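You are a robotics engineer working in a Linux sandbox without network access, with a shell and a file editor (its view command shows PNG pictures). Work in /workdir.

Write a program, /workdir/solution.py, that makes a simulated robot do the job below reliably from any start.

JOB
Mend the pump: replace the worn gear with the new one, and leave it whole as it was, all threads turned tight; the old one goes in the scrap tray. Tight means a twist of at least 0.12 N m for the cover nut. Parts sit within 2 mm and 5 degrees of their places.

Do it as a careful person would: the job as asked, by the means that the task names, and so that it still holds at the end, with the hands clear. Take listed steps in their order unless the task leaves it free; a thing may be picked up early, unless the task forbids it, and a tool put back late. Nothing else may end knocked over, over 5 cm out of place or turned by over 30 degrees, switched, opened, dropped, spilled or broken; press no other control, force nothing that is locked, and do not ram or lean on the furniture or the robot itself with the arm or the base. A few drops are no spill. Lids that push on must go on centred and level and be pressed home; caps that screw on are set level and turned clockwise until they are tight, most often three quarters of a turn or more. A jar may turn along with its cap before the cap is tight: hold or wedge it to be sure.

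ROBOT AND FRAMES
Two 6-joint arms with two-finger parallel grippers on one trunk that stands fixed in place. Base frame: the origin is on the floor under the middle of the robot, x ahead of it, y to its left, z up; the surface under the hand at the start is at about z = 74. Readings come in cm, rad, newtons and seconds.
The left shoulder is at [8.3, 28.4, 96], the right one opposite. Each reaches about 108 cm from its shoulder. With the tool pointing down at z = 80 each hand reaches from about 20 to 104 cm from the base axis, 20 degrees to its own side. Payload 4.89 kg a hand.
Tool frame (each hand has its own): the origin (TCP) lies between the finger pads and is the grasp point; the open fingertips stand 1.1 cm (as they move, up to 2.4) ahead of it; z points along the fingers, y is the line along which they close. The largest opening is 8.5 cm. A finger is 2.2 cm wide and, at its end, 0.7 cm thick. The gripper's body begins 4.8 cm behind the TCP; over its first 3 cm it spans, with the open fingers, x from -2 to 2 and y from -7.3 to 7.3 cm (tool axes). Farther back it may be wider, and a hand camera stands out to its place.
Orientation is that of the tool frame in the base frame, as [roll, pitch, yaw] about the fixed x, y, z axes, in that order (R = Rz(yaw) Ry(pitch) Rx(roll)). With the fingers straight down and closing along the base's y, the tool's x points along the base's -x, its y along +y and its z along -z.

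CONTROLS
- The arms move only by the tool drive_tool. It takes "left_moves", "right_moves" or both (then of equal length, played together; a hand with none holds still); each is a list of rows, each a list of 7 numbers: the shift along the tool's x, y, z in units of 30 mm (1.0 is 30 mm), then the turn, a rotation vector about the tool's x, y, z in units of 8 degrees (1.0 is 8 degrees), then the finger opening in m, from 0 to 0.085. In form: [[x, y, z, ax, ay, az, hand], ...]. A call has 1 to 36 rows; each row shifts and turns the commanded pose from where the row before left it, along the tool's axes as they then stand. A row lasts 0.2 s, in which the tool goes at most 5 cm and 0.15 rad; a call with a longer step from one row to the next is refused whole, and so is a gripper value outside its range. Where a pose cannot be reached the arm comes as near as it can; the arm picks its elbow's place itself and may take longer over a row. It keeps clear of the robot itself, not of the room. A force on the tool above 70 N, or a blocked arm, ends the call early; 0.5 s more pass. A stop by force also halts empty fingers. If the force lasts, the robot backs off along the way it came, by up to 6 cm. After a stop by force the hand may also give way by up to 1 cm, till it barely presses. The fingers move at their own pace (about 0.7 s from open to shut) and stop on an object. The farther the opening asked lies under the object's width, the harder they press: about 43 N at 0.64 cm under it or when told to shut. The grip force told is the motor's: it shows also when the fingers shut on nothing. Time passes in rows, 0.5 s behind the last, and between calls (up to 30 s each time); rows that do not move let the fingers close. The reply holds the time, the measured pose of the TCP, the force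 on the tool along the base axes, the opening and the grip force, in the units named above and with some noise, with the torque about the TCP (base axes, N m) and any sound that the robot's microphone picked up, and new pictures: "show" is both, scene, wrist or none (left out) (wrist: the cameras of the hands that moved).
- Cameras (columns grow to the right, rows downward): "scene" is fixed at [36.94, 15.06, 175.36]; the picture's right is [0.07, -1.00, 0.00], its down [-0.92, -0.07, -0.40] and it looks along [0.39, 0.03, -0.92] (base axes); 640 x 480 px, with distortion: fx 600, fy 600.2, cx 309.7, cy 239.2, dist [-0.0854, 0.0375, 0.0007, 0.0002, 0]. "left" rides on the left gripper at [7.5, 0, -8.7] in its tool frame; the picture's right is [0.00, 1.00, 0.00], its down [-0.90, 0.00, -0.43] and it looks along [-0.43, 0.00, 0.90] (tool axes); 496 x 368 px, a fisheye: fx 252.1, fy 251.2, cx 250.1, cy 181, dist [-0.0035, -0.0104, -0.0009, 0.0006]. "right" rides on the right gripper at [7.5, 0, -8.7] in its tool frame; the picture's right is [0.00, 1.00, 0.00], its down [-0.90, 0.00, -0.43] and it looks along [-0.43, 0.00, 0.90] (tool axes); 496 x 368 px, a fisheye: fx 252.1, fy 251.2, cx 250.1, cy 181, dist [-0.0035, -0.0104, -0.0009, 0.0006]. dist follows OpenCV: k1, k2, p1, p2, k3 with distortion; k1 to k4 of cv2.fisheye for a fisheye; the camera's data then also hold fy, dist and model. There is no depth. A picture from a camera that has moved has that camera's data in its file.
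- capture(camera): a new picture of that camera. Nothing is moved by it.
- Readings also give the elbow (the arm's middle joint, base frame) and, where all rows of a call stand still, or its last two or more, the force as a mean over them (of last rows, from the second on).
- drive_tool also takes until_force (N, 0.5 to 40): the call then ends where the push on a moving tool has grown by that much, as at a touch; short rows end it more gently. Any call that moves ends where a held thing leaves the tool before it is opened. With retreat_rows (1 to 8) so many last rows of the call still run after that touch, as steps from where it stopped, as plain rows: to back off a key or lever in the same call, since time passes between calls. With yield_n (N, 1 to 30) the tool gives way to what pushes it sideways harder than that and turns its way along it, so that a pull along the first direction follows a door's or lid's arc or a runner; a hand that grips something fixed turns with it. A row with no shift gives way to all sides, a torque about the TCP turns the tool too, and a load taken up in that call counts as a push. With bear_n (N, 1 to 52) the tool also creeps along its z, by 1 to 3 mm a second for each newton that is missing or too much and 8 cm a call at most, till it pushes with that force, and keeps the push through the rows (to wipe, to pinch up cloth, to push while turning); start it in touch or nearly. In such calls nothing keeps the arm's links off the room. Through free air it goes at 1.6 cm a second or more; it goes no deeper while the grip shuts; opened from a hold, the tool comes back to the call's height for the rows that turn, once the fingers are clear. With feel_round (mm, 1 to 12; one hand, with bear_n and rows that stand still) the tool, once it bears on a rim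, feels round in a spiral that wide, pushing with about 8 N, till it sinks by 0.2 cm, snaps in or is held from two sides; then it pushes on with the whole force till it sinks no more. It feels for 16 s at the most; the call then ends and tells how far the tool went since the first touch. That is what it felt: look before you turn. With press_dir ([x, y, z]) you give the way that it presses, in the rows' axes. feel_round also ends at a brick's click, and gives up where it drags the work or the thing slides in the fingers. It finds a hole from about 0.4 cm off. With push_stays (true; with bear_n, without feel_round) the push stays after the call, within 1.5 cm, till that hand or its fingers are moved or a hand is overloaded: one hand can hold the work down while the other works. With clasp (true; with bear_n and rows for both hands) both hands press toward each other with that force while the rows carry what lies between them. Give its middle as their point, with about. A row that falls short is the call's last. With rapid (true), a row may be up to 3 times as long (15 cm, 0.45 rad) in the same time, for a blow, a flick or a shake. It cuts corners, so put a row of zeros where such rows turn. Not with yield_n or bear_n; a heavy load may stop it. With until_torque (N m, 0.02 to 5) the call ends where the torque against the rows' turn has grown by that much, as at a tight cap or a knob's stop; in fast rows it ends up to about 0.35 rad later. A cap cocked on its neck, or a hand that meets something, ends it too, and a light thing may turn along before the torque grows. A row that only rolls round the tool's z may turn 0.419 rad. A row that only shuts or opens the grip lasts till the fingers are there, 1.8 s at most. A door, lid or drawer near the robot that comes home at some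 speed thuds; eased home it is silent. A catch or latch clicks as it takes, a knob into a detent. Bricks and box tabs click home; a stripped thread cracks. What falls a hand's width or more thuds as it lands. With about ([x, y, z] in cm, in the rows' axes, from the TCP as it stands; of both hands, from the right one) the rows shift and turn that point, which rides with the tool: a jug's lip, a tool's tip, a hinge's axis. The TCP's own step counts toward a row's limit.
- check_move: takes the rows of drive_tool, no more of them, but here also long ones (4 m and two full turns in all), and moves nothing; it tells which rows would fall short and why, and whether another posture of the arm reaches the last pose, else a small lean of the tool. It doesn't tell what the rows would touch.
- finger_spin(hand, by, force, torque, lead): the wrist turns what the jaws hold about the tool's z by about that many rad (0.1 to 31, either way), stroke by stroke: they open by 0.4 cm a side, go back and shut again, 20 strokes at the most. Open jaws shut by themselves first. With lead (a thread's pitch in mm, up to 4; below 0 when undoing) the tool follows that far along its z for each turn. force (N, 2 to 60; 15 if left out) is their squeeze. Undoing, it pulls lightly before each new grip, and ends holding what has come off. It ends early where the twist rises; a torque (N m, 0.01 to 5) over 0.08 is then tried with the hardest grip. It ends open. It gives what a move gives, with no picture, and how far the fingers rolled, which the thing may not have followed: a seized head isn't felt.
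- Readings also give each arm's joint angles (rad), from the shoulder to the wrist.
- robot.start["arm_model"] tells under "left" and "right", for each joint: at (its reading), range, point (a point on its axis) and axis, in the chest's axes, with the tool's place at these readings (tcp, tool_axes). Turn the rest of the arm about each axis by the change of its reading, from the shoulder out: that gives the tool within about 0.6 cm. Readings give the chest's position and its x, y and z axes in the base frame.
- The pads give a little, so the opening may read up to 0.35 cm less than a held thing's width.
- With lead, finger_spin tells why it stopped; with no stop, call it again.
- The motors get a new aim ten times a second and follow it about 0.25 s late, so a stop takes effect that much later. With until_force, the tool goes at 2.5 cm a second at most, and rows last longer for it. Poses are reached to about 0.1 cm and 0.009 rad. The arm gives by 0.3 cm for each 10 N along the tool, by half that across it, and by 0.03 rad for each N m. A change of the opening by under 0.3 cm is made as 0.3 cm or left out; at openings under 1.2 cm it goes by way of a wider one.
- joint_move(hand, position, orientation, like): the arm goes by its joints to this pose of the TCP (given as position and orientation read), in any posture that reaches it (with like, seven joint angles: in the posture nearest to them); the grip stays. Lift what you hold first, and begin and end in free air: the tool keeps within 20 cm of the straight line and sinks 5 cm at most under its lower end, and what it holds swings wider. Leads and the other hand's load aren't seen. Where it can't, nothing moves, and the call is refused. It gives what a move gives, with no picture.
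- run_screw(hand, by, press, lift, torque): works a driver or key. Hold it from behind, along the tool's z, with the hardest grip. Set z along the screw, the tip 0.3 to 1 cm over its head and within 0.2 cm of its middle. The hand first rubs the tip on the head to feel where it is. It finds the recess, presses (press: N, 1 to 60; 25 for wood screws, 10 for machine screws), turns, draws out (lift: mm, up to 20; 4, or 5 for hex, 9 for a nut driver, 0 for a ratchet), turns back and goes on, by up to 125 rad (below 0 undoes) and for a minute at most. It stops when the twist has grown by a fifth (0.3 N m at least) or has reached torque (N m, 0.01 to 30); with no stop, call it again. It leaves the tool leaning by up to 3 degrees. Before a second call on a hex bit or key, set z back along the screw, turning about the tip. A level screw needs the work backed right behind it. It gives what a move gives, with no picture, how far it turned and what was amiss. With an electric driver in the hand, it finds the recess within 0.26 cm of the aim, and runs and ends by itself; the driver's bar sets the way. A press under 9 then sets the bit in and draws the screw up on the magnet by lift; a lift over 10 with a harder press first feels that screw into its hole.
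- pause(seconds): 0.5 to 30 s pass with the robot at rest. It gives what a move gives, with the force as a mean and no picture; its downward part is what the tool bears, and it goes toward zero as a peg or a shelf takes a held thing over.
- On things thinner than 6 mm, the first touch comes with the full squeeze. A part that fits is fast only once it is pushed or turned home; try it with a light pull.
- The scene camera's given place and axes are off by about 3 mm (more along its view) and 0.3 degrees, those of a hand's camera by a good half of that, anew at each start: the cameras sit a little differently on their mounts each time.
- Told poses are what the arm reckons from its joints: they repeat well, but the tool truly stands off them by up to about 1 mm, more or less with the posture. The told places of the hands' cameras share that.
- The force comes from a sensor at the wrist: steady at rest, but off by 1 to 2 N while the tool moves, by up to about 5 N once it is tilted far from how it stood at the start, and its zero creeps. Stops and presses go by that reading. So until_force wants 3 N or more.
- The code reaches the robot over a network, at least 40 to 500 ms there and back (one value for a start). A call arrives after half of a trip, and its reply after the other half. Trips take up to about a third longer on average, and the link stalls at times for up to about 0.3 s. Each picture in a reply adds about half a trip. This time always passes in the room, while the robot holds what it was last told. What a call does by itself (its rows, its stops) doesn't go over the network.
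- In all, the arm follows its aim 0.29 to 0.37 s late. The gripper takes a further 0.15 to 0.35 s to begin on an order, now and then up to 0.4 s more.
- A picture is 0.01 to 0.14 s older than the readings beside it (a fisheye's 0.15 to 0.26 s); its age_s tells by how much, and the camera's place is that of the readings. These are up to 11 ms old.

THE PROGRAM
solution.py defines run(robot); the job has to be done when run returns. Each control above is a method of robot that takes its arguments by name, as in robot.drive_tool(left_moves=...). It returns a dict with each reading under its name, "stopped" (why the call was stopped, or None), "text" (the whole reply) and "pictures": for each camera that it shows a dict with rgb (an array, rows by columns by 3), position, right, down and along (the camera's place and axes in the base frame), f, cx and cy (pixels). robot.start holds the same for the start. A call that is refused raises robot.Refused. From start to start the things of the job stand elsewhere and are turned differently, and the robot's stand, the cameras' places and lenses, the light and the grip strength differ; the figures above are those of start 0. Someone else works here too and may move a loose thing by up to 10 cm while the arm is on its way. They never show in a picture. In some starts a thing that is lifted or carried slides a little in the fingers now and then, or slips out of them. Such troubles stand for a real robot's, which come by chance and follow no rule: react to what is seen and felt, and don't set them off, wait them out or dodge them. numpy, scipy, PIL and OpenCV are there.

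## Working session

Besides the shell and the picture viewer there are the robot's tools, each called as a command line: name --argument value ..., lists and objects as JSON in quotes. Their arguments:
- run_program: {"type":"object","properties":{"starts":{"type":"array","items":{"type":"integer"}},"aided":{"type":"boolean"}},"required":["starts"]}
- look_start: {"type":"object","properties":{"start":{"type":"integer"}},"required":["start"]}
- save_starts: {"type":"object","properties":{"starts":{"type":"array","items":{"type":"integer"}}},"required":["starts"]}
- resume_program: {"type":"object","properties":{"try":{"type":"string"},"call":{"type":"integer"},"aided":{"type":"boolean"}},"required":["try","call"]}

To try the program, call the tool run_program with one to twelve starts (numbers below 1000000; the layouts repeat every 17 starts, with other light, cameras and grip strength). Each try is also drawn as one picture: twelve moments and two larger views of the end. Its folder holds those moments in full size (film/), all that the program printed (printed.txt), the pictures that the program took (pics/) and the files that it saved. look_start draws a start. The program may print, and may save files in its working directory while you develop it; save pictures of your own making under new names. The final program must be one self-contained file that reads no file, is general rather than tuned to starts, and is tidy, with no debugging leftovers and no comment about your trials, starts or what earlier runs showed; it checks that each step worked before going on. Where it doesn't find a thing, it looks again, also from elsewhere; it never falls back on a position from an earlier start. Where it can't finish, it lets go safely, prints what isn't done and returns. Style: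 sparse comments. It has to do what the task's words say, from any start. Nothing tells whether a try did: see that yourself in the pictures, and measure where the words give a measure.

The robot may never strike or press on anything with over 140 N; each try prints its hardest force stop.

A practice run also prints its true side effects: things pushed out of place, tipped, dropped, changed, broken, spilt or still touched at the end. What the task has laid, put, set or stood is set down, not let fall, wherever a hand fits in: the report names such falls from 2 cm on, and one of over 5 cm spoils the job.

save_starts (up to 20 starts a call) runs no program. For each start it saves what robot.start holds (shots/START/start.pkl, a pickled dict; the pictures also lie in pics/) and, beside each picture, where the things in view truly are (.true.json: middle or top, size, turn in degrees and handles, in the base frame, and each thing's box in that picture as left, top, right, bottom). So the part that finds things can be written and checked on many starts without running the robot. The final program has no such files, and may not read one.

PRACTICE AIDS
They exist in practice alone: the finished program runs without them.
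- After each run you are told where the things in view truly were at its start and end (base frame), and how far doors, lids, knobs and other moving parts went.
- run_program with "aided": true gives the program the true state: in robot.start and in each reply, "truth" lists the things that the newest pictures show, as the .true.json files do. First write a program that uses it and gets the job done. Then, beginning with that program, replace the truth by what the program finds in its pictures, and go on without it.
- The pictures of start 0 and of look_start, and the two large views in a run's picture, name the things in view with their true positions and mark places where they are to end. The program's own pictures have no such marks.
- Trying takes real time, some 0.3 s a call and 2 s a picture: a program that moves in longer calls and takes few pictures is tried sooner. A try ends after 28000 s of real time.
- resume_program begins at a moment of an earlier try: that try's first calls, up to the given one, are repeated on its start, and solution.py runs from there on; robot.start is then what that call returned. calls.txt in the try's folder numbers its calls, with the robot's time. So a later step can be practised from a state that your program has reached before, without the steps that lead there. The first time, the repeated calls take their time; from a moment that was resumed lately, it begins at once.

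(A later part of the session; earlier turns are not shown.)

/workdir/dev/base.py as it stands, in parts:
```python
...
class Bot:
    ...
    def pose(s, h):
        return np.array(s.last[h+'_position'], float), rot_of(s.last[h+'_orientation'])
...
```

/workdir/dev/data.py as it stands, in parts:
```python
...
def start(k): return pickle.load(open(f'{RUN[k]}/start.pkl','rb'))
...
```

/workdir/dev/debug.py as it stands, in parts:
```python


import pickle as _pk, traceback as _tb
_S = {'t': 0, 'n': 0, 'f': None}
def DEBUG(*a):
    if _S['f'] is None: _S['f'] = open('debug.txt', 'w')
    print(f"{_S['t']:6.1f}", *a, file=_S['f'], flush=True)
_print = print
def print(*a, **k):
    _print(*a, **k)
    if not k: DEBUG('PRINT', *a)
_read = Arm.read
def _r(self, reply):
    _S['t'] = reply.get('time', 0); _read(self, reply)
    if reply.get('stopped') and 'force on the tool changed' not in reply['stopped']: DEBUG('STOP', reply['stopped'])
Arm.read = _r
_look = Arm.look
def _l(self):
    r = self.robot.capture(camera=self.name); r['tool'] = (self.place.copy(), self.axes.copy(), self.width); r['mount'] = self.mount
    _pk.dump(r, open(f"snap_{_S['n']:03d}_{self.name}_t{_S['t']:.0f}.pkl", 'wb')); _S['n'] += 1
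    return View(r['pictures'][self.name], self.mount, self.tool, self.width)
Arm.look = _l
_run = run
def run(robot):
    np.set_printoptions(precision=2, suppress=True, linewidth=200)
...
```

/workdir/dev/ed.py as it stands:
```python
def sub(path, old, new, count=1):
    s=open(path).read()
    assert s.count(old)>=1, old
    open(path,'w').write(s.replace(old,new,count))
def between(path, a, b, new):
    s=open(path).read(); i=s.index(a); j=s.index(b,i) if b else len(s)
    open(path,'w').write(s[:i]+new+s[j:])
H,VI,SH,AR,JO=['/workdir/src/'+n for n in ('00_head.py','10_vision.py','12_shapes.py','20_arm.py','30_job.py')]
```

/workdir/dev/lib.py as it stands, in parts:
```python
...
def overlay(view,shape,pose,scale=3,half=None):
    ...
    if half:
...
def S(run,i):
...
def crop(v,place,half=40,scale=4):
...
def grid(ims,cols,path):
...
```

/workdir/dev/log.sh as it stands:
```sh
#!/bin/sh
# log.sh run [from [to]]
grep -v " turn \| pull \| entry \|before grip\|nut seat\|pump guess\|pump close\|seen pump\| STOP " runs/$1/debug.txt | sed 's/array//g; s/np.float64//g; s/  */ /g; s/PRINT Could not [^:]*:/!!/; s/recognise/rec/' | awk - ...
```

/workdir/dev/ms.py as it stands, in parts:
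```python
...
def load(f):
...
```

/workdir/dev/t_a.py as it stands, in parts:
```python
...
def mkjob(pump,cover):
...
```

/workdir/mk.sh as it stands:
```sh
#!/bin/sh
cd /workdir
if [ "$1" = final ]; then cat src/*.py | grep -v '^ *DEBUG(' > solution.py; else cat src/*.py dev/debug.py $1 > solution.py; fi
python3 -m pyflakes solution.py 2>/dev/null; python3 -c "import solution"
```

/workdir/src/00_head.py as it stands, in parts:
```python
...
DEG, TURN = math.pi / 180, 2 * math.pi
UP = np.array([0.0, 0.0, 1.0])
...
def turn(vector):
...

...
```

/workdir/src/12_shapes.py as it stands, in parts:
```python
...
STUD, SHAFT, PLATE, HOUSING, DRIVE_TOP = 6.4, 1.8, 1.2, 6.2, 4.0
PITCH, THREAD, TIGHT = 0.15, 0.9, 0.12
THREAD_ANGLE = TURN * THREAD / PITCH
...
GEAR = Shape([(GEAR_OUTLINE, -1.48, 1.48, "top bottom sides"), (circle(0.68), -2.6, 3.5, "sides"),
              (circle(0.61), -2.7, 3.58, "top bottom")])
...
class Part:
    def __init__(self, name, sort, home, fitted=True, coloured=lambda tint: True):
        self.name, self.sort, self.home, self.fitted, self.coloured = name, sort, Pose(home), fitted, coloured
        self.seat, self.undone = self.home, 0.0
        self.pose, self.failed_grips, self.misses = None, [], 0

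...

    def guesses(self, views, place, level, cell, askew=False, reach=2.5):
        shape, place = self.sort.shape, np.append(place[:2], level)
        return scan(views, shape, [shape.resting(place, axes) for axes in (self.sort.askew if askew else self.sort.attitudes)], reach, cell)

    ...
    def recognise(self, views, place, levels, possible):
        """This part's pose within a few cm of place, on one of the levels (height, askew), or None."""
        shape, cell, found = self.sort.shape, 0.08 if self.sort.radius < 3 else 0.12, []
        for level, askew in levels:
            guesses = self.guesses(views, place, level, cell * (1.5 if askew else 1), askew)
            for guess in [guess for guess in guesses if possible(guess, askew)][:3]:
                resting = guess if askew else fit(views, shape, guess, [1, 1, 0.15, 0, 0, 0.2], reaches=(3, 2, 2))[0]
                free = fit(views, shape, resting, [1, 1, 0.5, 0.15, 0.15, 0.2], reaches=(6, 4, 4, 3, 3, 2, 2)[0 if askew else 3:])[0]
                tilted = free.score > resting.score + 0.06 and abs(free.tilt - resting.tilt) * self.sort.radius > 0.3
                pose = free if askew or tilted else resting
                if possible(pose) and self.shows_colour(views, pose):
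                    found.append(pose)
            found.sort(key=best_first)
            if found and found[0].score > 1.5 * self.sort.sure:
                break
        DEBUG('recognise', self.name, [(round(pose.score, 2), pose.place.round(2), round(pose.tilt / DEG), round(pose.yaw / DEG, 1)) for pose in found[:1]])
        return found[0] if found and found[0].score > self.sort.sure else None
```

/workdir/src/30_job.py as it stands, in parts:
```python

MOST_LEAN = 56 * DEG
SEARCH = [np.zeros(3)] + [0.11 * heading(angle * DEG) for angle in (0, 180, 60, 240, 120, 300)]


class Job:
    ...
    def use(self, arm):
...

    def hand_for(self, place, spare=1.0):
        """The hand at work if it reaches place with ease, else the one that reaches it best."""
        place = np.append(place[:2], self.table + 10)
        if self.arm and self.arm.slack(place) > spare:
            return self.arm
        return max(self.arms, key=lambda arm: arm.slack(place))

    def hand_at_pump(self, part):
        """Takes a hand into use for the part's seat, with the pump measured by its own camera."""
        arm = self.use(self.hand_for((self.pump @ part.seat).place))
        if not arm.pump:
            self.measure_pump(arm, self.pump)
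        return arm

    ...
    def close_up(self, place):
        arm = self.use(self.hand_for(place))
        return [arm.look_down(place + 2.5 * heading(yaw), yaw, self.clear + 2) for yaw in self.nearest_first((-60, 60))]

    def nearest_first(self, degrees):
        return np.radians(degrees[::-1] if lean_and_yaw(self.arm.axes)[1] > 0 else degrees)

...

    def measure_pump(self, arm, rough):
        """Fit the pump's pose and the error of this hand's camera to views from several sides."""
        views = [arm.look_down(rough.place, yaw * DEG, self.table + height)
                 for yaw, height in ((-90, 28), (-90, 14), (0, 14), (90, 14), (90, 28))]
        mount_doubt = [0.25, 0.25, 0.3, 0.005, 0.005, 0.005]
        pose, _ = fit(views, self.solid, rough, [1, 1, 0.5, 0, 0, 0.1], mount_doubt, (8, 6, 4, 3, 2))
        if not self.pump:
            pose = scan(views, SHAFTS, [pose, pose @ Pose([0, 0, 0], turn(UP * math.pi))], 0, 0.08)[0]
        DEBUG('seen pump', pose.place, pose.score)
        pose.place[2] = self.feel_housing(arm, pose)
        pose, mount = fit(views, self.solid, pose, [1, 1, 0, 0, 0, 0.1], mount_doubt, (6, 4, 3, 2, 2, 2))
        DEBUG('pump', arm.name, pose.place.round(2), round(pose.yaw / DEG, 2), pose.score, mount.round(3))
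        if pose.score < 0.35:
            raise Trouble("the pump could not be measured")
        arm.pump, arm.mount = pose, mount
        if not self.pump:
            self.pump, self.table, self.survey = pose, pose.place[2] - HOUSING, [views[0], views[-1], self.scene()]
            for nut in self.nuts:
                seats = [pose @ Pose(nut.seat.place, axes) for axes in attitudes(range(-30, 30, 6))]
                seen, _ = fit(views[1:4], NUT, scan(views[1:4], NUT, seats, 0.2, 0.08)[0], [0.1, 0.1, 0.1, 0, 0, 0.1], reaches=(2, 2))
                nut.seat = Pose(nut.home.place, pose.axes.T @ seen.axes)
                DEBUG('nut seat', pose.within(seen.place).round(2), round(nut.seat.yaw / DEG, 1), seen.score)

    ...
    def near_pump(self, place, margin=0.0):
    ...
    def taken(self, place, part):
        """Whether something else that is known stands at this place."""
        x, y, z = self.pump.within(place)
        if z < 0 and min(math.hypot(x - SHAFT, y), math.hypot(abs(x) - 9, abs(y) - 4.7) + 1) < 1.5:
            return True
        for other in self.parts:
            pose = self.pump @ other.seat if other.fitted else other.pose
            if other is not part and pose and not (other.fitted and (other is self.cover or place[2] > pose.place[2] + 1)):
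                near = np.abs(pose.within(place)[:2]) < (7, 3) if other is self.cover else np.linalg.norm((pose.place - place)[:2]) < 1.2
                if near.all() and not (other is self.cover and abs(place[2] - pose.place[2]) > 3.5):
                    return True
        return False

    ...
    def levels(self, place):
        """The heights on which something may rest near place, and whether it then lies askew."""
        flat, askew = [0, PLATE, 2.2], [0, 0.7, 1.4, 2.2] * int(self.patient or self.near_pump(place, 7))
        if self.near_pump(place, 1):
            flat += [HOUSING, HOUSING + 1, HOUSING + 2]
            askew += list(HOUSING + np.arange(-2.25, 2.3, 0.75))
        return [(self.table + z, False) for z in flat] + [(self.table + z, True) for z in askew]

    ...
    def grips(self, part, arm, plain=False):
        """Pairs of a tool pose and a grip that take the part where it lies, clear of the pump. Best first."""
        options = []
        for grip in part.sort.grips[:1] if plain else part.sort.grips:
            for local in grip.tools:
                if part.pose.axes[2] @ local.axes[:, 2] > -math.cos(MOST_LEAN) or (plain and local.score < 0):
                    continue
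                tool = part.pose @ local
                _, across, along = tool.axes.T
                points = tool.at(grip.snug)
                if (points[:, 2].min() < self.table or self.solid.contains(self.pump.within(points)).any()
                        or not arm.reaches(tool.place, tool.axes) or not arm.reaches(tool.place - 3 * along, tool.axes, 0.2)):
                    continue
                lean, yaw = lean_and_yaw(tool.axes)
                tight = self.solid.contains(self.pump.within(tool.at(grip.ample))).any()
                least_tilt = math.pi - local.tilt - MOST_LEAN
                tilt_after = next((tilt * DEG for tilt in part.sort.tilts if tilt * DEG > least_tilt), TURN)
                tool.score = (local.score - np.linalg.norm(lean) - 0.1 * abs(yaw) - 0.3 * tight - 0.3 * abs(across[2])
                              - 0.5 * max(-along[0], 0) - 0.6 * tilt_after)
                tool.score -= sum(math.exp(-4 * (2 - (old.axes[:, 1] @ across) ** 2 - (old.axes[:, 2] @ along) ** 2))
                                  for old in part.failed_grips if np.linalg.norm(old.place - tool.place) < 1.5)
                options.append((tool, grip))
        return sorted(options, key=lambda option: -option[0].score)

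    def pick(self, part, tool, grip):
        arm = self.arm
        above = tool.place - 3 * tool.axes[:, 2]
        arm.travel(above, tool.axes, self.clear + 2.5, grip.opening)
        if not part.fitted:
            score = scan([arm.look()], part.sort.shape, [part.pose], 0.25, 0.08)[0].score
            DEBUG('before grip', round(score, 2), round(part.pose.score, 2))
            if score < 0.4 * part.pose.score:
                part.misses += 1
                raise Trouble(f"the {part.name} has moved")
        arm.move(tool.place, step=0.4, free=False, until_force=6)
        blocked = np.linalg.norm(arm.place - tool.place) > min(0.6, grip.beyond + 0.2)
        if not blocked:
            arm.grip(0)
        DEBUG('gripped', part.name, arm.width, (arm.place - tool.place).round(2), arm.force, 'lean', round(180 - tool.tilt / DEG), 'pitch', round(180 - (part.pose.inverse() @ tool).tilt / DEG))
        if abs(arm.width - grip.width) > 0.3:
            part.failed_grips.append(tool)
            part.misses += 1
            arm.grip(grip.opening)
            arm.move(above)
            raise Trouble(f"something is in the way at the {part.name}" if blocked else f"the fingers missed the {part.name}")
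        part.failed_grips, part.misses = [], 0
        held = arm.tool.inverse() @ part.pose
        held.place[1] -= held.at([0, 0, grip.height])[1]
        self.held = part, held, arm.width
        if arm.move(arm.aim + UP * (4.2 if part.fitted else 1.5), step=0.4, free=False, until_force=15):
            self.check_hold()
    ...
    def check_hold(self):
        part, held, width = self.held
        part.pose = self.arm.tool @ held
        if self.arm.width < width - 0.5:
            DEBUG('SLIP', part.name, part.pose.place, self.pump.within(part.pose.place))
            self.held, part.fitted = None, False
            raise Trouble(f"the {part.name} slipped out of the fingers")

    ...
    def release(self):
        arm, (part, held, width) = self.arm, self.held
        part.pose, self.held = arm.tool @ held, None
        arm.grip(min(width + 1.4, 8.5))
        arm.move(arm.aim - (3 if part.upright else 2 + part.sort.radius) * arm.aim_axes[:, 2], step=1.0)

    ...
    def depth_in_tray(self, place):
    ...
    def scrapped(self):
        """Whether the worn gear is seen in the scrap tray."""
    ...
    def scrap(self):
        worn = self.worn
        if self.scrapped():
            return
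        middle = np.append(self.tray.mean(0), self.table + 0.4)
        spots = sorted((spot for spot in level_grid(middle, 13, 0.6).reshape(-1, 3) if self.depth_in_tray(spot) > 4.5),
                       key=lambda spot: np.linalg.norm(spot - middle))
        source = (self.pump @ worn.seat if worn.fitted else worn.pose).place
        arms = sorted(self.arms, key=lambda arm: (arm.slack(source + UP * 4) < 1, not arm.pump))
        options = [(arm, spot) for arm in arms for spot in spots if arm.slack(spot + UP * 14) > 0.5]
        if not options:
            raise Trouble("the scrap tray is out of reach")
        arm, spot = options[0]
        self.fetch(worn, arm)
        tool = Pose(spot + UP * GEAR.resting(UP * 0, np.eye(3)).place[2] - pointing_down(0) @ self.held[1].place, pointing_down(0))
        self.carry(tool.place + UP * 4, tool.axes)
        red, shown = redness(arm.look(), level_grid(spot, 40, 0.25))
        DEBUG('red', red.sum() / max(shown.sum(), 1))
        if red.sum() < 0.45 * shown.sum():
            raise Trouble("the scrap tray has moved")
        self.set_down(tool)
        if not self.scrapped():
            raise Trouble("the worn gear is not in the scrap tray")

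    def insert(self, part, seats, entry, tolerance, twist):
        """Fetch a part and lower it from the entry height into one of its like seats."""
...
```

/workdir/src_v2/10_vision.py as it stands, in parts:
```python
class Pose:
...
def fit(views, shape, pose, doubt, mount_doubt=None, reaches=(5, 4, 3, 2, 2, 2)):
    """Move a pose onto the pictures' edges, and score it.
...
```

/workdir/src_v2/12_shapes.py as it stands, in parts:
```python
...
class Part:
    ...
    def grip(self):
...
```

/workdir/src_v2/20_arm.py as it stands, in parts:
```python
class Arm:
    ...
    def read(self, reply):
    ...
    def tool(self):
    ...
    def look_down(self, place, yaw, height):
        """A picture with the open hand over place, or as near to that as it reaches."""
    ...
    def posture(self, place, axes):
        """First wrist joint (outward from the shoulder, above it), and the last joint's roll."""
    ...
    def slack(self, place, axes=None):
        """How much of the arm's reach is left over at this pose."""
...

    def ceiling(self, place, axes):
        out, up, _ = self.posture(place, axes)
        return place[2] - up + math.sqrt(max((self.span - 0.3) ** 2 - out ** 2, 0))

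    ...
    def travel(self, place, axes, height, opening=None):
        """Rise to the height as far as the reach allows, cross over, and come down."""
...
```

```bash
cd /workdir; dev/log.sh 020_start8 110 | grep -v STEP | head -120
```

```text
 113.7 lay cover nut 0 [48.47 31.96 74. ] -135 0 0.1
 117.4 DROP cover nut [6.5 2.5 5.6] -> [((-6.4, -0.0, 1.5), 0), ((6.5, 2.5, -4.5), 0)]
 117.4 SLIP cover nut [61.02 31.44 85.77] [6.48 2.46 5.58]
 117.4 !! the cover nut slipped out of the fingers.
 123.8 rec cover nut [(0.61, ([61.02, 31.4 , 75.77]), 0, 5.5)]
 134.6 gripped cover nut 1.7 [ 0.01 0.02 -0.03] [ 0.5 -0.4 0.2] lean 5 pitch 5
 136.1 lay cover nut 0 [48.47 31.96 74. ] 0 5 0.1
 142.9 set down True [-0.02 -0.01 0.07]
 224.4 lay cover nut 0 [46.97 19.96 74. ] -180 0 0.1
 227.8 DROP cover nut [-6.2 3.2 5.6] -> [((-6.1, 3.2, -4.5), 0), ((7.0, 15.0, -5.7), 0)]
 227.8 SLIP cover nut [60.32 18.79 85.79] [-6.17 3.15 5.59]
 227.8 !! the cover nut slipped out of the fingers.
 234.2 rec cover nut [(0.6, ([60.36, 18.89, 75.75]), 0, -3.1)]
 244.7 gripped cover nut 1.7 [-0.01 -0.04 0.06] [-0.1 -0.1 0.3] lean 0 pitch 0
 246.1 lay cover nut 0 [46.97 19.96 74. ] -60 0 0.2
 253.4 set down True [-0.05 -0.03 0.06]
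 267.3 gripped cover 2.66 [ 0.04 -0.05 0.01] [-0.1 0.3 0.4] lean 0 pitch 0
 270.1 lay cover 0 [42.47 43.96 74. ] 0 0 1.2
 273.7 DROP cover [ 0. -0. 5.1] -> [((-5.0, 16.6, -5.7), 0), ((0.0, -0.0, 1.0), 0), ((7.0, 15.0, -5.7), 0)]
 273.7 SLIP cover [63.47 25. 85.27] [ 0.04 -0. 5.07]
 273.7 !! the cover slipped out of the fingers.
 279.6 on seat cover 0.82 [-0.06 0. 0.08] -0.3
 290.9 gripped cover 2.66 [ 0.02 -0.02 -0.07] [-0.1 0. 0.2] lean 0 pitch 0
 293.7 lay cover 0 [42.47 43.96 74. ] 0 0 1.1
 301.1 set down True [0.02 0.01 0.1 ]
 309.3 tray [63.47 -8.79]
 316.0 gripped worn gear 1.41 [-0.08 -0.04 0.03] [ 0.5 -1.3 0.5] lean 0 pitch 0
 322.6 DROP worn gear [-2.6 -0. 7.8] -> [((-1.8, -22.6, -4.1), 90)]
 322.6 SLIP worn gear [63.47 22.32 87.99] [-2.64 -0. 7.8 ]
 322.6 !! the worn gear slipped out of the fingers.
 328.3 on seat worn gear 0.08 [-0.08 0.24 3.86] 19.7
 328.3 rec worn gear []
 344.3 pump leads [(([62.9, 14.6, 82.7]), 0.12)]
 349.2 rec worn gear []
 358.8 leads [(([85.1, 24.6]), 0.71), (([43.3, 36.5]), 0.44), (([58. , 33.8]), 0.41), (([68.8, 7.9]), 0.4)]
 366.1 rec worn gear [(0.36, ([86.18, 22.59, 76. ]), 90, -161.1)]
 371.6 tray [63.32 -8.79]
 376.9 rec worn gear [(0.42, ([86.18, 22.65, 76.02]), 90, -160.9)]
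 389.7 gripped worn gear 1.37 [-0.02 -0.03 -0.03] [ 0. -0.2 0.4] lean 0 pitch 90
 391.1 lay worn gear 43 [37.97 0.46 74. ] 150 47 3.5
 401.4 set down True [-0.02 0.11 -0.02]
 409.7 rec worn gear [(0.4, ([37.82, 0.55, 76.34]), 43, -77.2)]
 422.4 gripped worn gear 4.29 [0.06 0.07 0.03] [0. 0.3 0.9] lean 2 pitch 45
 423.9 lay worn gear 0 [37.82 0.55 74. ] 0 45 1.0
 428.6 set down True [0.04 0.04 0.07]
 436.5 rec worn gear [(0.5, ([37.84, 0.64, 76.72]), 0, 24.1)]
 442.8 gripped worn gear 1.37 [ 0.04 -0.02 -0.05] [-0.2 -0.2 0.3] lean 0 pitch 0
 447.9 red 0.8689087165408373
 454.4 set down True [ 0.03 -0.04 -0.01]
 461.7 rec worn gear [(0.4, ([63.34, -8.84, 77.5 ]), 180, -161.4)]
 464.8 tray [63.32 -8.49]
 470.2 drive -0.6 0.6629084944725037 [ 1.79 0.03 -1.5 ]
 474.5 rec new gear [(0.56, ([49.86, 10.66, 76.8 ]), 0, 17.6)]
 481.3 gripped new gear 1.37 [0.05 0.01 0.01] [ 0.3 -0.9 0.4] lean 0 pitch 0
 488.4 DROP new gear [-2.7 1. 7.9] -> [((-10.4, 21.5, -4.1), 90)]
 488.4 SLIP new gear [62.51 22.3 88.06] [-2.66 0.96 7.86]
 488.4 !! the new gear slipped out of the fingers.
 494.2 on seat new gear 0.04 [-0.21 -0.26 3.58] 1.0
 494.2 rec new gear [(0.22, ([64.78, 23.95, 80.32]), 109, 7.4)]
 513.3 pump leads [(([62.3, 23.7, 82.3]), 0.23), (([60.3, 31. , 82.7]), 0.19), (([59.8, 18.7, 77.7]), 0.15), (([58.6, 34.7, 77.7]), 0.13)]
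 517.2 rec new gear [(0.21, ([59.63, 29.35, 80.24]), 73, -22.0)]
 531.7 rec new gear [(0.2, ([58.73, 17.38, 77.23]), 90, 90.2)]
 546.7 leads [(([44.6, 15.7]), 0.55), (([68.8, 7.9]), 0.41), (([95.5, 37.6]), 0.41), (([56.5, 40.9]), 0.4)]
 553.2 rec new gear [(0.39, ([42.35, 14.8 , 77.22]), 90, -59.4)]
 558.2 drive -0.6 0.6731806397438049 [ 1.81 -0.07 -1.5 ]
 562.6 rec new gear [(0.47, ([42.33, 14.76, 76.18]), 90, -61.7)]
 573.4 gripped new gear 1.37 [ 0.01 -0.05 -0.08] [-0.1 -0.4 0.1] lean 0 pitch 90
 574.9 lay new gear 90 [42.33 14.76 74. ] 0 0 1.3
 574.9 lay new gear 43 [43.97 -1.04 74. ] 45 47 3.5
 583.0 set down True [ 0.02 0.07 -0.05]
 591.3 rec new gear [(0.38, ([43.67, -1.01, 76.5 ]), 43, -87.4)]
 605.4 gripped new gear 4.29 [ 0.05 0.04 -0.03] [0. 0.1 1. ] lean 2 pitch 45
 606.8 lay new gear 43 [43.67 -1.01 74. ] 0 2 1.1
 606.8 lay new gear 0 [37.97 9.46 74. ] 15 45 0.9
 614.5 set down True [-0.01 -0.03 0.2 ]
 622.6 rec new gear [(0.52, ([37.91, 9.41, 76.72]), 0, 29.8)]
 629.0 gripped new gear 1.41 [-0.01 -0.03 0.03] [ 0.1 -0.6 0.8] lean 0 pitch 0
 635.6 DROP new gear [-5.2 6.4 7.8] -> [((-5.1, 11.5, -4.1), 90)]
 635.6 SLIP new gear [57.08 19.77 88.01] [-5.19 6.39 7.82]
 635.6 !! the new gear slipped out of the fingers.
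 641.5 drive -0.4 0.6064860820770264 [ 1.86 0. -1.5 ]
 645.0 rec new gear [(0.25, ([55.5 , 20.13, 76.52]), 97, -67.0)]
 656.6 pump leads [(([62.2, 23.7, 82.3]), 0.23), (([60. , 32.9, 82.3]), 0.19), (([54.4, 21.8, 77.3]), 0.16), (([58.5, 34.7, 77.7]), 0.12)]
 660.9 on seat new gear 0.07 [-0.23 -0.26 3.6 ] 20.7
 660.9 rec new gear [(0.17, ([62.4 , 24.69, 85.07]), 75, -46.6)]
 675.1 rec new gear [(0.19, ([58.75, 32.8 , 77.25]), 90, 89.6)]
 690.1 leads [(([42.9, 36.4]), 0.61), (([90.8, 11.9]), 0.52), (([57.9, 33.8]), 0.48), (([62.6, -7.2]), 0.46)]
 697.1 rec new gear [(0.13, ([41.43, 38.84, 78.25]), 90, -20.0)]
 704.4 rec new gear [(0.2, ([89.98, 12.23, 78.29]), 90, 169.8)]
 713.1 leads [(([43.3, 36.9]), 0.53), (([56.5, 41. ]), 0.46), (([58., 34.]), 0.4), (([97.2, 26.7]), 0.39)]
 721.9 rec new gear [(0.21, ([57.02, 43. , 77.26]), 90, 80.3)]
 726.7 rec new gear [(0.17, ([58.52, 32.77, 77.3 ]), 90, 89.9)]
 736.7 leads [(([54.4, 19.6]), 0.65), (([42.4, 36.6]), 0.63), (([55.6, 40.6]), 0.53), (([56.8, 9.1]), 0.45)]
 744.3 rec new gear [(0.58, ([52.41, 19.91, 76.09]), 90, -91.8)]
 755.0 gripped new gear 1.41 [-0.02 -0.05 -0.01] [-0.6 -1. 0.9] lean 0 pitch 90
 756.5 lay new gear 43 [42.47 6.46 74. ] -75 47 3.5
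 764.7 set down True [-0.09 0.04 -0.11]
 773.1 rec new gear [(0.42, ([42.35, 6.6 , 76.52]), 43, 126.0)]
 786.2 gripped new gear 4.29 [ 0.1 0.05 -0.05] [ 0.1 -0.7 0.8] lean 2 pitch 45
 787.6 lay new gear 0 [42.35 6.6 74. ] 0 45 1.0
 792.1 set down True [0.1 0.06 0.17]
 800.0 rec new gear [(0.56, ([42.44, 6.82, 76.65]), 0, 12.7)]
 806.3 gripped new gear 1.41 [-0.02 0. 0.02] [ 0.1 -0.3 1.2] lean 0 pitch 0
 820.5 insert new gear True [-0. -0.01 -0.04] [ 0.4 -0.6 -1.8]
 827.9 on seat new gear 0.64 [ 0.07 -0.01 0.05] 19.1
 832.7 rec cover [(0.86, ([42.52, 43.97, 73.98]), 0, 89.2)]
 836.8 !! the cover has moved.
 843.0 rec cover [(0.12, ([40.32, 42.58, 75.91]), 180, -129.1)]
 850.8 leads [(([37.7, 35.8]), 1.54), (([37.3, 32.6]), 0.68), (([63.3, 38.2]), 0.63), (([56.7, 53.6]), 0.53)]
 859.2 rec cover [(0.91, ([37.75, 36.1 , 74. ]), 0, 87.6)]
 867.9 gripped cover 2.66 [ 0.03 -0.02 0.11] [ 1.2 -0.5 0.3] lean 0 pitch 0
 874.6 DROP cover [1.9 4.6 5.5] -> [((-1.7, 18.8, -5.2), 180), ((-4.5, 17.2, -5.7), 0), ((7.0, 15.0, -5.7), 0)]
 874.6 SLIP cover [58.91 26.9 85.68] [1.93 4.56 5.49]
 874.6 !! the cover slipped out of the fingers.
 880.6 rec cover [(0.22, ([57.98, 24.46, 80.28]), 37, 94.7)]
 905.1 pump leads [(([64. , 21.9, 82.1]), 0.37), (([63.8, 25.8, 80.2]), 0.21), (([69.7, 27.5, 77.1]), 0.21), (([70. , 21.6, 75.2]), 0.16)]
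 909.3 on seat cover 0.25 [ 0.03 -0.27 3.04] -1.0
 909.3 rec cover [(0.26, ([63.88, 21.57, 82.17]), 180, -74.7)]
 931.3 on seat cover 0.18 [-0.25 -0.18 3.33] -0.9
 931.3 rec cover [(0.24, ([63.64, 26.41, 83.16]), 180, -95.5)]
```

```bash
cd /workdir; dev/log.sh 020_start13 330 | grep -v STEP | head -60
```

```text
 351.7 pump leads [(([74.1, 1.7, 82.2]), 0.35), (([73. , 4.7, 82.2]), 0.31), (([67.6, 5.3, 77.2]), 0.3), (([65.7, 4.8, 75.3]), 0.27)]
 357.4 on seat cover 0.25 [ 0.23 -0.03 1.46] -0.2
 357.4 rec cover [(0.27, ([73.9 , 1.64, 82.25]), 180, -74.6)]
 380.3 rec cover [(0.59, ([67.43, 4.85, 78.8 ]), 21, 87.5)]
 399.6 gripped cover 2.68 [-0.14 0.06 0.39] [-1.7 0.7 3.3] lean 21 pitch 0
 401.4 lay cover 0 [49.53 4.5 74.08] 0 0 1.6
 408.2 set down True [ 0. -0.12 0.45]
 416.1 tray [ 73.23 -28.6 ]
 430.0 gripped worn gear 1.4 [-0. 0.02 -0.02] [-0.5 0. 0.5] lean 0 pitch 0
 439.2 DROP worn gear [-24.3 0. 7.8] -> [((-24.4, 0.1, -3.2), 0)]
 439.2 SLIP worn gear [ 73.34 -19.34 88.08] [-24.34 0.03 7.8 ]
 439.2 !! the worn gear slipped out of the fingers.
 447.7 rec worn gear [(0.27, ([ 73.11, -19.19, 76.7 ]), 0, 1.0)]
 452.5 tray [ 73.08 -28.6 ]
 458.7 rec worn gear [(0.24, ([ 73.11, -19.17, 76.74]), 0, 0.8)]
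 467.9 leads [(([ 79.7, -33.7]), 0.54), (([58.9, 9.6]), 0.51), (([78.6, -5.6]), 0.47), (([ 72.8, -19.4]), 0.43)]
 478.6 rec worn gear [(0.18, ([ 78.93, -32.71, 77.84]), 123, -130.8)]
 486.9 rec worn gear []
 501.2 pump leads [(([69.7, -5.4, 82.3]), 0.17)]
 508.4 rec worn gear []
 524.1 leads [(([ 78.7, -22.5]), 0.47), (([ 72.9, -17.6]), 0.43), (([ 97.6, -13.6]), 0.41), (([81. , 20.3]), 0.39)]
 533.9 rec worn gear [(0.19, ([ 78.94, -24.92, 76.18]), 90, 10.7)]
 540.5 rec worn gear [(0.24, ([ 73.04, -19.12, 76.77]), 0, 0.7)]
 552.1 leads [(([62.2, 2.9]), 0.52), (([57.5, -6.6]), 0.5), (([ 70.1, -19.6]), 0.44), (([ 66.5, -10.8]), 0.43)]
 560.6 rec worn gear []
 566.9 rec worn gear []
 576.4 leads [(([58.3, -9.3]), 0.53), (([49.7, -4. ]), 0.52), (([ 72.3, -20. ]), 0.48), (([ 66.3, -24.2]), 0.47)]
 585.2 rec worn gear []
 591.2 rec worn gear []
 601.5 leads [(([49.7, 11.6]), 0.6), (([57.8, 13.2]), 0.5), (([67.1, 15.1]), 0.45), (([36. , 7.5]), 0.43)]
 610.6 rec worn gear []
 616.7 rec worn gear []
 616.7 !! the worn gear is not in sight.
 626.6 rec worn gear [(0.24, ([ 73.18, -19.66, 76.82]), 0, 0.6)]
 638.6 leads [(([ 79.7, -33.7]), 0.54), (([58.7, 9.6]), 0.49), (([78.6, -5.6]), 0.44), (([ 66.6, -23.9]), 0.42)]
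 647.9 rec worn gear [(0.23, ([ 78.86, -31.68, 77.24]), 99, -57.1)]
 659.2 rec worn gear []
 675.1 pump leads [(([69.7, -5.4, 82.3]), 0.18)]
 681.0 rec worn gear []
 692.7 leads [(([ 72.9, -17.6]), 0.46), (([ 78.7, -22.5]), 0.45), (([81. , 20.3]), 0.4), (([ 97.6, -13.6]), 0.39)]
 701.1 rec worn gear [(0.22, ([ 73.1 , -19.22, 76.7 ]), 0, 0.7)]
 709.8 rec worn gear [(0.21, ([ 78.6 , -24.16, 78.01]), 104, 46.2)]
 723.5 leads [(([57.5, -6.5]), 0.5), (([65.4, 20.5]), 0.43), (([ 69.6, -19.7]), 0.43), (([ 66.4, -10.8]), 0.38)]
 731.6 rec worn gear [(0.08, ([57.78, -6.46, 76.23]), 107, 109.1)]
 741.1 rec worn gear []
 754.9 leads [(([49.5, -3.8]), 0.54), (([58.3, -9.5]), 0.53), (([ 72.5, -19.7]), 0.49), (([ 66.3, -24.2]), 0.46)]
 765.1 rec worn gear []
 773.7 rec worn gear [(0.07, ([57.94, -8.8 , 77.23]), 105, -16.1)]
 787.5 leads [(([49.7, 11.4]), 0.59), (([57.8, 13.2]), 0.51), (([67.1, 15.3]), 0.45), (([36. , 7.4]), 0.43)]
 796.2 rec worn gear []
 804.2 rec worn gear []
 804.2 !! the worn gear is not in sight.
 816.1 rec worn gear [(0.24, ([ 73.11, -19.2 , 76.74]), 0, 1.1)]
 827.1 leads [(([ 79.7, -33.7]), 0.52), (([58.9, 9.6]), 0.5), (([78.6, -5.6]), 0.47), (([ 58.4, -52.6]), 0.43)]
 835.8 rec worn gear [(0.22, ([ 78.9 , -31.68, 77.17]), 100, -58.7)]
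 847.1 rec worn gear []
 863.7 pump leads [(([69.6, -5.4, 82.3]), 0.19)]
 870.0 rec worn gear []
 882.0 leads [(([ 71.9, -20. ]), 0.47), (([ 78.7, -22.3]), 0.47), (([81. , 20.5]), 0.41), (([ 97.6, -13.6]), 0.39)]
 890.1 rec worn gear [(0.24, ([ 78.84, -24.33, 77.08]), 104, 46.8)]
```

```bash
cd /workdir; dev/log.sh 020_start8 935 | grep -v STEP | head -20; cat > dev/t_b.py <<'E'
exec(open('/workdir/dev/t_a.py').read().split("if __name__")[0])
import re
def pair(run,t):
    names=sorted(glob.glob(f'/workdir/runs/{run}/snap_*'))
    T=[int(re.search(r'_t(\d+)',n).group(1)) for n in names]
    i=max(k for k,x in enumerate(T) if x<=t+0.6); return [S(run,i-1),S(run,i)]
if __name__=='__main__':
  ims=[]
  vs=pair('020_start13',447.7); ims+=[overlay(v,GEAR,Pose([73.11,-19.19,76.7],turn(UP*DEG)),4,55) for v in vs]
  vs=pair('020_start8',461.7); ims+=[crop(v,[63.34,-8.84,77.5],55,4) for v in vs]
  vs=pair('020_start8',645); ims+=[crop(v,[54,20,76],110,2) for v in vs]
  vs=pair('020_start13',380.3); ims+=[crop(v,[68,5,79],110,2) for v in vs]
  grid(ims,4,'/workdir/v/a.png')
E
python3 dev/t_b.py
```

```text
 956.8 leads [(([44.7, 23.1]), 1.35), (([62.9, 38.1]), 0.58), (([89.3, 12.1]), 0.48), (([62.9, 11.5]), 0.46)]
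 969.3 rec cover [(0.92, ([44.73, 23.28, 76.02]), 180, -8.2)]
 981.3 !! the right hand did not get to its place (out of reach).
1002.5 pump right [63.38 24.91 80.15] 90.26 0.7816628217697144 [ 0.12 0.19 0.04 -0. 0. -0. ]
1007.9 rec cover [(0.9, ([44.68, 23.18, 76.12]), 180, -7.7)]
1014.9 !! the right hand did not get to its place (out of reach).
1021.9 rec cover [(0.92, ([44.71, 23.2 , 76.03]), 180, -7.6)]
1029.0 !! the right hand did not get to its place (out of reach).
1036.3 rec cover [(0.92, ([44.68, 23.19, 76.04]), 180, -7.6)]
1043.3 !! the right hand did not get to its place (out of reach).
1050.4 rec cover [(0.91, ([44.7 , 23.2 , 76.07]), 180, -7.6)]
1057.2 !! the right hand did not get to its place (out of reach).
1064.6 rec cover [(0.92, ([44.7 , 23.2 , 76.03]), 180, -7.6)]
1071.5 !! the right hand did not get to its place (out of reach).
1078.8 rec cover [(0.91, ([44.69, 23.19, 76.03]), 180, -7.9)]
1085.6 !! the right hand did not get to its place (out of reach).
1092.7 rec cover [(0.92, ([44.67, 23.21, 76.01]), 180, -7.7)]
1099.4 !! the right hand did not get to its place (out of reach).
1106.7 rec cover [(0.91, ([44.69, 23.15, 76.05]), 180, -7.6)]
1113.5 !! the right hand did not get to its place (out of reach).
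```

View /workdir/v/a.png

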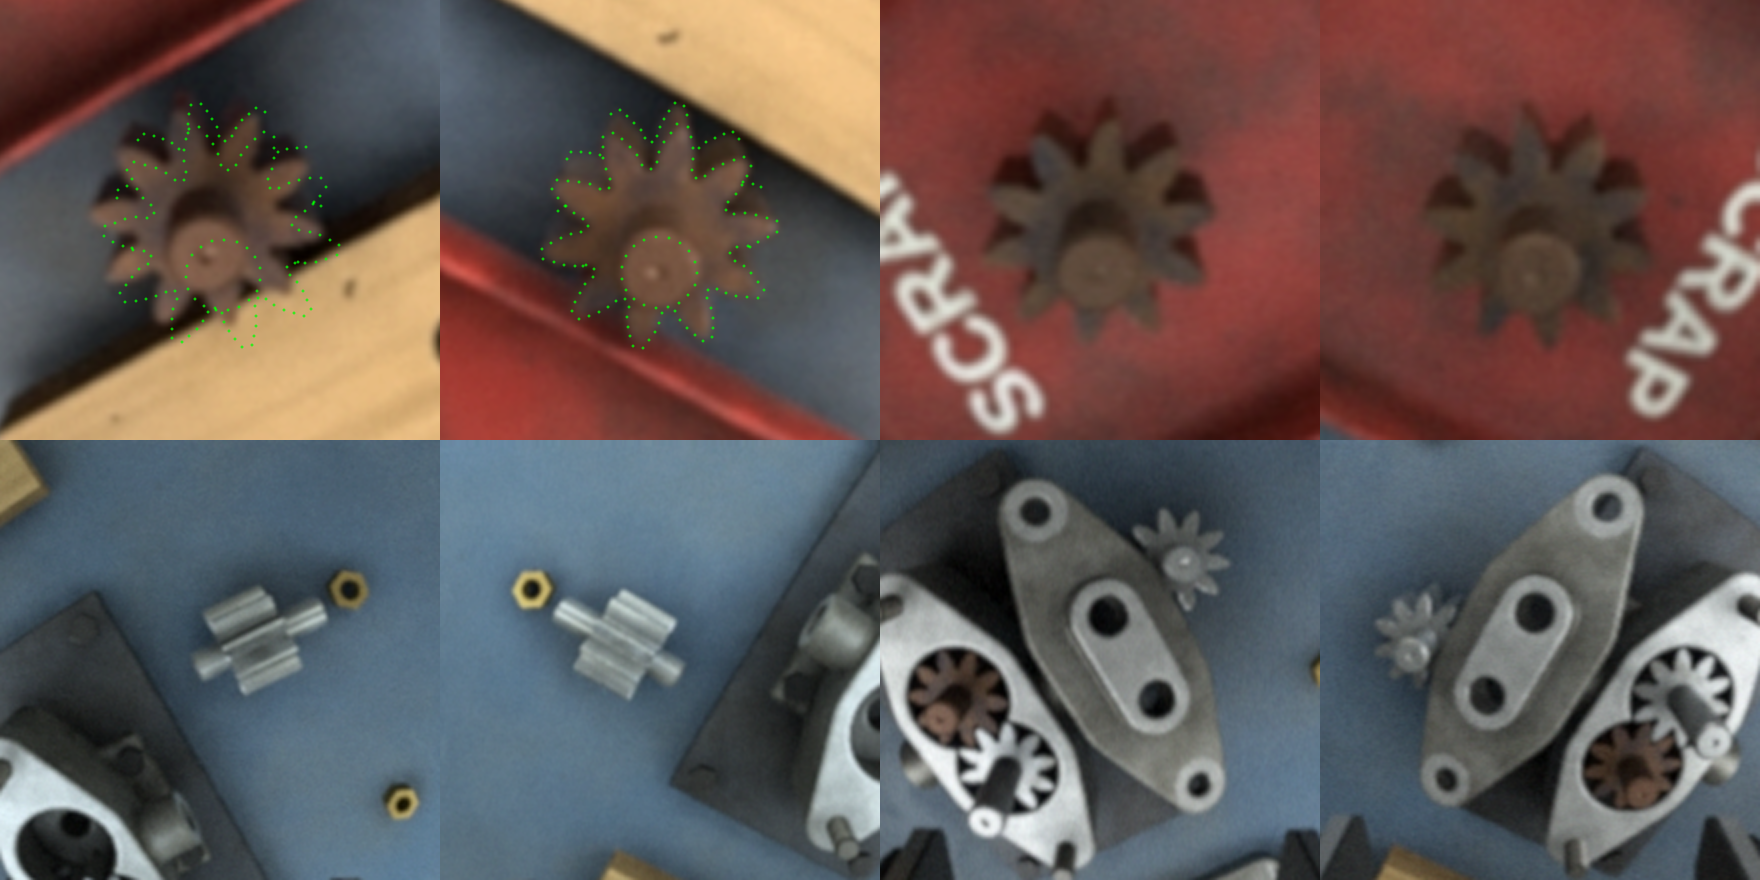

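```bash
cd /workdir; grep -n "^ *9[678][0-9]\.\|^10[01][0-9]\." runs/020_start8/debug.txt | cut -c1-300 | head; awk '$2>965 && $2<985' runs/020_start8/calls.txt; cat > dev/t_c.py <<'E'
exec(open('/workdir/dev/t_a.py').read().split("if __name__")[0])
st=pickle.load(open(glob.glob('/workdir/shots/8/start.pkl')[0],'rb'))
class R: start=st
for n in ('left','right'): print(n, np.degrees(st['arm_model'][n]['range']).round(0).tolist(), np.degrees(st['arm_model'][n]['at']).round(0))
j=mkjob(Pose([63.45,24.95,80.2],turn(UP*90.14*DEG)),False); j.arms=[Arm(R,'left'),Arm(R,'right')]
j.cover.pose=Pose([44.73,23.28,75.95],turn([0,math.pi,0])@turn(UP*8*DEG))
for a in j.arms:
    for t,g in j.grips(j.cover,a)[:3]: print(a.name,round(t.score,2),t.place,t.axes[:,2],t.axes[:,0],np.array(a.posture(t.place,t.axes)))
E
python3 dev/t_c.py
```

```text
179: 969.3 recognise cover [(0.92, array([44.73, 23.28, 76.02]), 180, -8.2)]
180: 981.3 PRINT Could not fit the cover yet: the right hand did not get to its place (out of reach).
181: 983.6 STEP fit the cover
183:1002.5 pump right [63.38 24.91 80.15] 90.26 0.7816628217697144 [ 0.12  0.19  0.04 -0.    0.   -0.  ]
184:1007.9 recognise cover [(0.9, array([44.68, 23.18, 76.12]), 180, -7.7)]
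185:1014.9 PRINT Could not fit the cover yet: the right hand did not get to its place (out of reach).
186:1016.8 STEP fit the cover
513 967.2 s drive_tool
514 967.2 s capture
515 969.3 s drive_tool
516 969.4 s capture
517 973.5 s drive_tool
518 977.9 s drive_tool
519 978.0 s capture
520 981.3 s drive_tool
521 982.8 s drive_tool
522 983.6 s drive_tool
left [[-170.0, 170.0], [-95.0, 112.0], [0.0, 0.0], [2.0, 164.0], [-66.0, 273.0], [-170.0, 170.0], [-175.0, 175.0]] [-22.  10.   0.  97. 107.  90. -22.]
right [[-170.0, 170.0], [-95.0, 112.0], [0.0, 0.0], [2.0, 164.0], [-66.0, 273.0], [-170.0, 170.0], [-175.0, 175.0]] [28.  6.  0. 87. 93. 90. 28.]
left -2.65 [45.95 23.11 76.48] [-0.76  0.11 -0.64] [-0.64  0.09  0.77] [54.25  3.7   0.  ]
left -2.76 [46.03 23.1  76.37] [-0.81  0.11 -0.57] [-0.57  0.08  0.82] [56.31  2.44  0.  ]
left -2.89 [45.56 23.16 76.94] [-0.76  0.11 -0.64] [-0.64  0.09  0.77] [53.87  4.16  0.  ]
right -2.27 [43.51 23.45 76.48] [ 0.76 -0.11 -0.64] [-0.64  0.09 -0.77] [60.03 -7.53  1.09]
right -2.51 [43.9  23.4  76.94] [ 0.76 -0.11 -0.64] [-0.64  0.09 -0.77] [60.1  -7.11  1.08]
right -2.56 [43.51 23.45 76.48] [ 0.76 -0.11 -0.64] [ 0.64 -0.09  0.77] [60.03 -7.53 -2.05]
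```

```bash
cd /workdir; python3 - <<'E'
exec(open('/workdir/dev/ed.py').read())
between(JO,'    def hand_for(self','    def hand_at_pump','''    def hand_for(self, place, spare=1.0):
        """A hand that reaches place with ease, by choice one that has measured the pump; else the one that reaches best."""
        place = np.append(place[:2], self.table + 10)
        able = [arm for arm in self.arms if arm.slack(place) > spare]
        if able:
            return max(able, key=lambda arm: (bool(arm.pump), arm is self.arm, arm.slack(place)))
        return max(self.arms, key=lambda arm: arm.slack(place))

''')
sub(JO,'''        arm = self.use(self.hand_for(place))
        return [arm.look_down(place + 2.5''','''        arm = self.use(self.hand_for(place))
        if not arm.mount.any():
            _, arm.mount = fit(self.pump_views(arm, self.pump), self.solid, self.pump, [0.3, 0.3, 0, 0, 0, 0], MOUNT_DOUBT, (6, 4, 3, 2, 2))
            DEBUG('mount', arm.name, arm.mount.round(3), _.place, _.score)
        return [arm.look_down(place + 2.5''')
sub(JO,'''    def measure_pump(self, arm, rough):''','''    def pump_views(self, arm, pump):
        return [arm.look_down(pump.place, yaw * DEG, self.table + height)
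                for yaw, height in ((-90, 28), (-90, 15), (0, 15), (90, 15), (90, 28))]

    def measure_pump(self, arm, rough):''')
between(JO,'        views = [arm.look_down(rough.place','        pose, _ = fit(views, self.solid, rough','        views = self.pump_views(arm, rough)\n')
s=open(JO).read().replace('0.1], mount_doubt,','0.1], MOUNT_DOUBT,'); open(JO,'w').write(s)
sub(JO,'MOST_LEAN = 56 * DEG\n','MOST_LEAN = 56 * DEG\nMOUNT_DOUBT = [0.25, 0.25, 0.3, 0.005, 0.005, 0.005]\n')
sub(SH,'''    def guesses(self, views, place, level, cell, askew=False, reach=2.5):''','''    def guesses(self, views, place, level, cell, askew=False, reach=2.5):''')
sub(SH,'cell * (1.5 if askew else 1), askew)','cell * (1.5 if askew else 1), askew, 3.5 if askew else 5)')
sub(JO,'''< (7, 3) if other is self.cover else np.linalg.norm((pose.place - place)[:2]) < 1.2''','''< (8, 3) if other is self.cover else np.linalg.norm((pose.place - place)[:2]) < other.sort.radius''')
sub(JO,'''        if self.near_pump(place, 1):
            flat +=''','''        if self.tray is not None and self.depth_in_tray(place) > 0:
            flat.insert(0, TRAY_FLOOR)
        if self.near_pump(place, 1):
            flat +=''')
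sub(JO,'self.table + 0.4)','self.table + TRAY_FLOOR)')
sub(SH,'PITCH, THREAD, TIGHT = 0.15, 0.9, 0.12','PITCH, THREAD, TIGHT, TRAY_FLOOR = 0.15, 0.9, 0.12, 0.4')
sub(SH,'self.pose, self.failed_grips, self.misses = None, [], 0','self.pose, self.fell, self.failed_grips, self.misses = None, False, [], 0')
sub(JO,'self.held, part.fitted = None, False','self.held, part.fitted, part.fell = None, False, True')
sub(JO,'part.pose, self.held = arm.tool @ held, None','part.pose, part.fell, self.held = arm.tool @ held, False, None')
sub(JO,'''        if self.scrapped():
            return
''','''        if self.scrapped() and not (worn.fell and len(worn.failed_grips) < 4):
            return
''')
sub(JO,'''        above = tool.place - 3 * tool.axes[:, 2]
        arm.travel(above, tool.axes, self.clear + 2.5, grip.opening)
''','''        above = tool.place - 3 * tool.axes[:, 2]
        part.failed_grips.append(tool)
        arm.travel(above, tool.axes, self.clear + 2.5, grip.opening)
''')
sub(JO,'''            part.failed_grips.append(tool)
            part.misses += 1
            arm.grip''','''            part.misses += 1
            arm.grip''')
sub(JO,'''                              - 0.5 * max(-along[0], 0) - 0.6 * tilt_after)''','''                              - 0.5 * max(-along[0], 0) - 0.6 * tilt_after - 0.03 * arm.across(tool))''')
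sub(AR,'''    def ceiling(self''','''    def across(self, tool):
        """How far the wrist is over on the other arm's side."""
        return max(-np.sign(self.base[1]) * (tool.place[1] - self.hand_length * tool.axes[1, 2]), 0)

    def ceiling(self''')
E
cat >> dev/debug.py <<'E'
_mend = Job.mend
def _state(job):
    ps = lambda p: p and (p.place.tolist(), p.axes.tolist(), p.score)
    return dict(pump=ps(job.pump), table=job.table, tray=None if job.tray is None else job.tray.tolist(), done=list(job.done),
                arm=job.arm and job.arm.name, parked=[a.name for a in job.parked], arms=[(ps(a.pump), a.mount.tolist(), a.opening) for a in job.arms],
                parts=[(ps(p.pose), ps(p.seat), p.fitted, p.undone, p.fell) for p in job.parts])
def _m(self):
    _S['job'] = self; _mend(self)
Job.mend = _m
_D = DEBUG
def DEBUG(*a):
    if a[0] == 'STEP':
        print(_S['t'], repr(_state(_S['job'])), file=open('states.txt', 'a'))
        if _S['t'] > 1900: raise SystemExit
    _D(*a)
E
cat > dev/resume.py <<'E'
"""resume.py RUN TIME [edit]: builds dev/x.py that restores the job's state saved at that time, and prints the call number."""
import sys, pickle, glob, re, numpy as np
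run, t = sys.argv[1], float(sys.argv[2])
st = pickle.load(open(f"/workdir/shots/{int(run.split('start')[1]) % 17}/start.pkl", 'rb'))
line = min(open(f'/workdir/runs/{run}/states.txt'), key=lambda l: abs(float(l.split()[0]) - t))
t = float(line.split()[0])
calls = [l.split() for l in open(f'/workdir/runs/{run}/calls.txt')]
print('call', max(int(c[0]) for c in calls if float(c[1]) <= t + 0.06 and c[3] != 'capture'), 't', t)
state = re.sub(r'np\.(float64|float32)\(([^)]*)\)', r'\2', line.split(' ', 1)[1]).replace('np.True_', 'True').replace('np.False_', 'False')
open('/workdir/dev/x.py', 'w').write(f'''
_i0 = Job.__init__
def _i1(self, robot):
    robot.start.setdefault('arm_model', {st['arm_model']!r}); robot.start.setdefault('chest position', {list(st['chest position'])!r}); robot.start.setdefault('pictures', {{}})
    _i0(self, robot); s = {state}
    P = lambda p: p and Pose(p[0], np.array(p[1]), p[2])
    self.pump, self.table, self.done = P(s['pump']), s['table'], s['done']
    self.tray = s['tray'] and np.array(s['tray'], np.float32)
    for a, (p, m, o) in zip(self.arms, s['arms']):
        a.pump, a.mount, a.opening = P(p), np.array(m), o
        if a.name == s['arm']: self.arm = a
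        if a.name in s['parked']: self.parked.append(a)
    for part, (p, seat, fitted, undone, fell) in zip(self.parts, s['parts']):
        part.pose, part.seat, part.fitted, part.undone, part.fell = P(p), P(seat), fitted, undone, fell
    self.steps = [x for x in self.steps if x[0] not in self.done][:{sys.argv[3] if len(sys.argv) > 3 else 99}]
Job.__init__ = _i1
''')
E
python3 - <<'E'
import math,numpy as np
from scipy.spatial.transform import Rotation as R
rz=lambda d:R.from_euler('z',d,degrees=True).as_matrix().tolist()
I=rz(0); pump=([63.47,24.98,80.2],rz(90.14),0.78)
s=dict(pump=pump,table=74.0,tray=[[55,-15.5],[71.6,-15.5],[71.6,-1.5],[55,-1.5]],done=["find the pump","find the new gear","take off the first nut","take off the second nut","take off the cover","put the worn gear in the scrap tray","fit the new gear"],arm='left',parked=['right'],
 arms=[(pump,[0.25,0.01,-0.05,0,0,0],8.5),(None,[0]*6,8.5)],
 parts=[(([48.5,32,74.5],I,.6),([6.4,0,1.5],I,0),False,40,False),(([46.3,20.5,74.5],I,.6),([-6.4,0,1.5],I,0),False,40,False),(([44.7,23.2,76],rz(80),.6),([0,0,0],I,0),False,0,True),(([63.4,-8.8,77.1],I,.6),([-1.8,0,-1.5],I,0),False,0,False),(None,([-1.8,0,-1.5],I,0),True,0,False)])
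open('/workdir/runs/020_start8/states.txt','w').write('969.3 '+repr(s)+'\n')
E
grep " pump left" runs/020_start8/debug.txt; python3 dev/resume.py 020_start8 969 1; ./mk.sh dev/x.py; ls shots | head -30 | tr '\n' ' '
```

```text
  26.0 pump left [63.47 24.96 80.2 ] 89.95 0.7845956683158875 [ 0.22 -0.04 -0.11 -0.   -0.   -0.  ]
call 515 t 969.3
0 1 10 11 12 13 14 15 16 2 3 4 5 6 7 8 9 
```

resume_program --try "020_start8" --call 516 --aided true

```text
start 8: the program ran to its end; ended at 1044 s after 37 calls; force stops 0; side effects: none; picture: runs/021_start8/film.png
truly, at the start (base frame, cm): long drive gear middle [63.5, 26.8, 80.1], turned -90.0 degrees; new gear middle [49.9, 10.6, 77.1], turned 54.0 degrees; pump cover middle [63.5, 25.0, 81.2], turned -90.0 degrees; cover nut middle [63.5, 31.4, 81.7], turned -90.0 degrees; cover nut middle [63.5, 18.6, 81.7], turned -90.0 degrees; worn gear middle [63.5, 23.2, 79.1], turned -72.0 degrees; scrap tray top [63.5, -8.5, 74.4], turned -90.0 degrees; steel parts tray middle [64.0, 51.5, 74.7], turned -90.0 degrees; scrap tray middle [63.5, -8.5, 75.5], turned -90.0 degrees; wooden gear block middle [63.5, 6.0, 75.1], turned -90.0 degrees
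truly, at the end (base frame, cm): long drive gear middle [63.5, 26.8, 80.1], turned -91.0 degrees; new gear middle [63.5, 23.2, 79.1], turned 108.0 degrees; pump cover middle [63.5, 25.1, 81.2], turned -90.0 degrees; cover nut middle [48.5, 32.0, 74.5], turned 126.0 degrees; cover nut middle [46.3, 20.5, 74.5], turned 54.0 degrees; worn gear middle [63.4, -8.8, 77.5], turned -54.0 degrees; scrap tray top [63.5, -8.5, 74.4], turned -90.0 degrees; steel parts tray middle [64.0, 51.5, 74.7], turned -90.0 degrees
The pump is mended.
```

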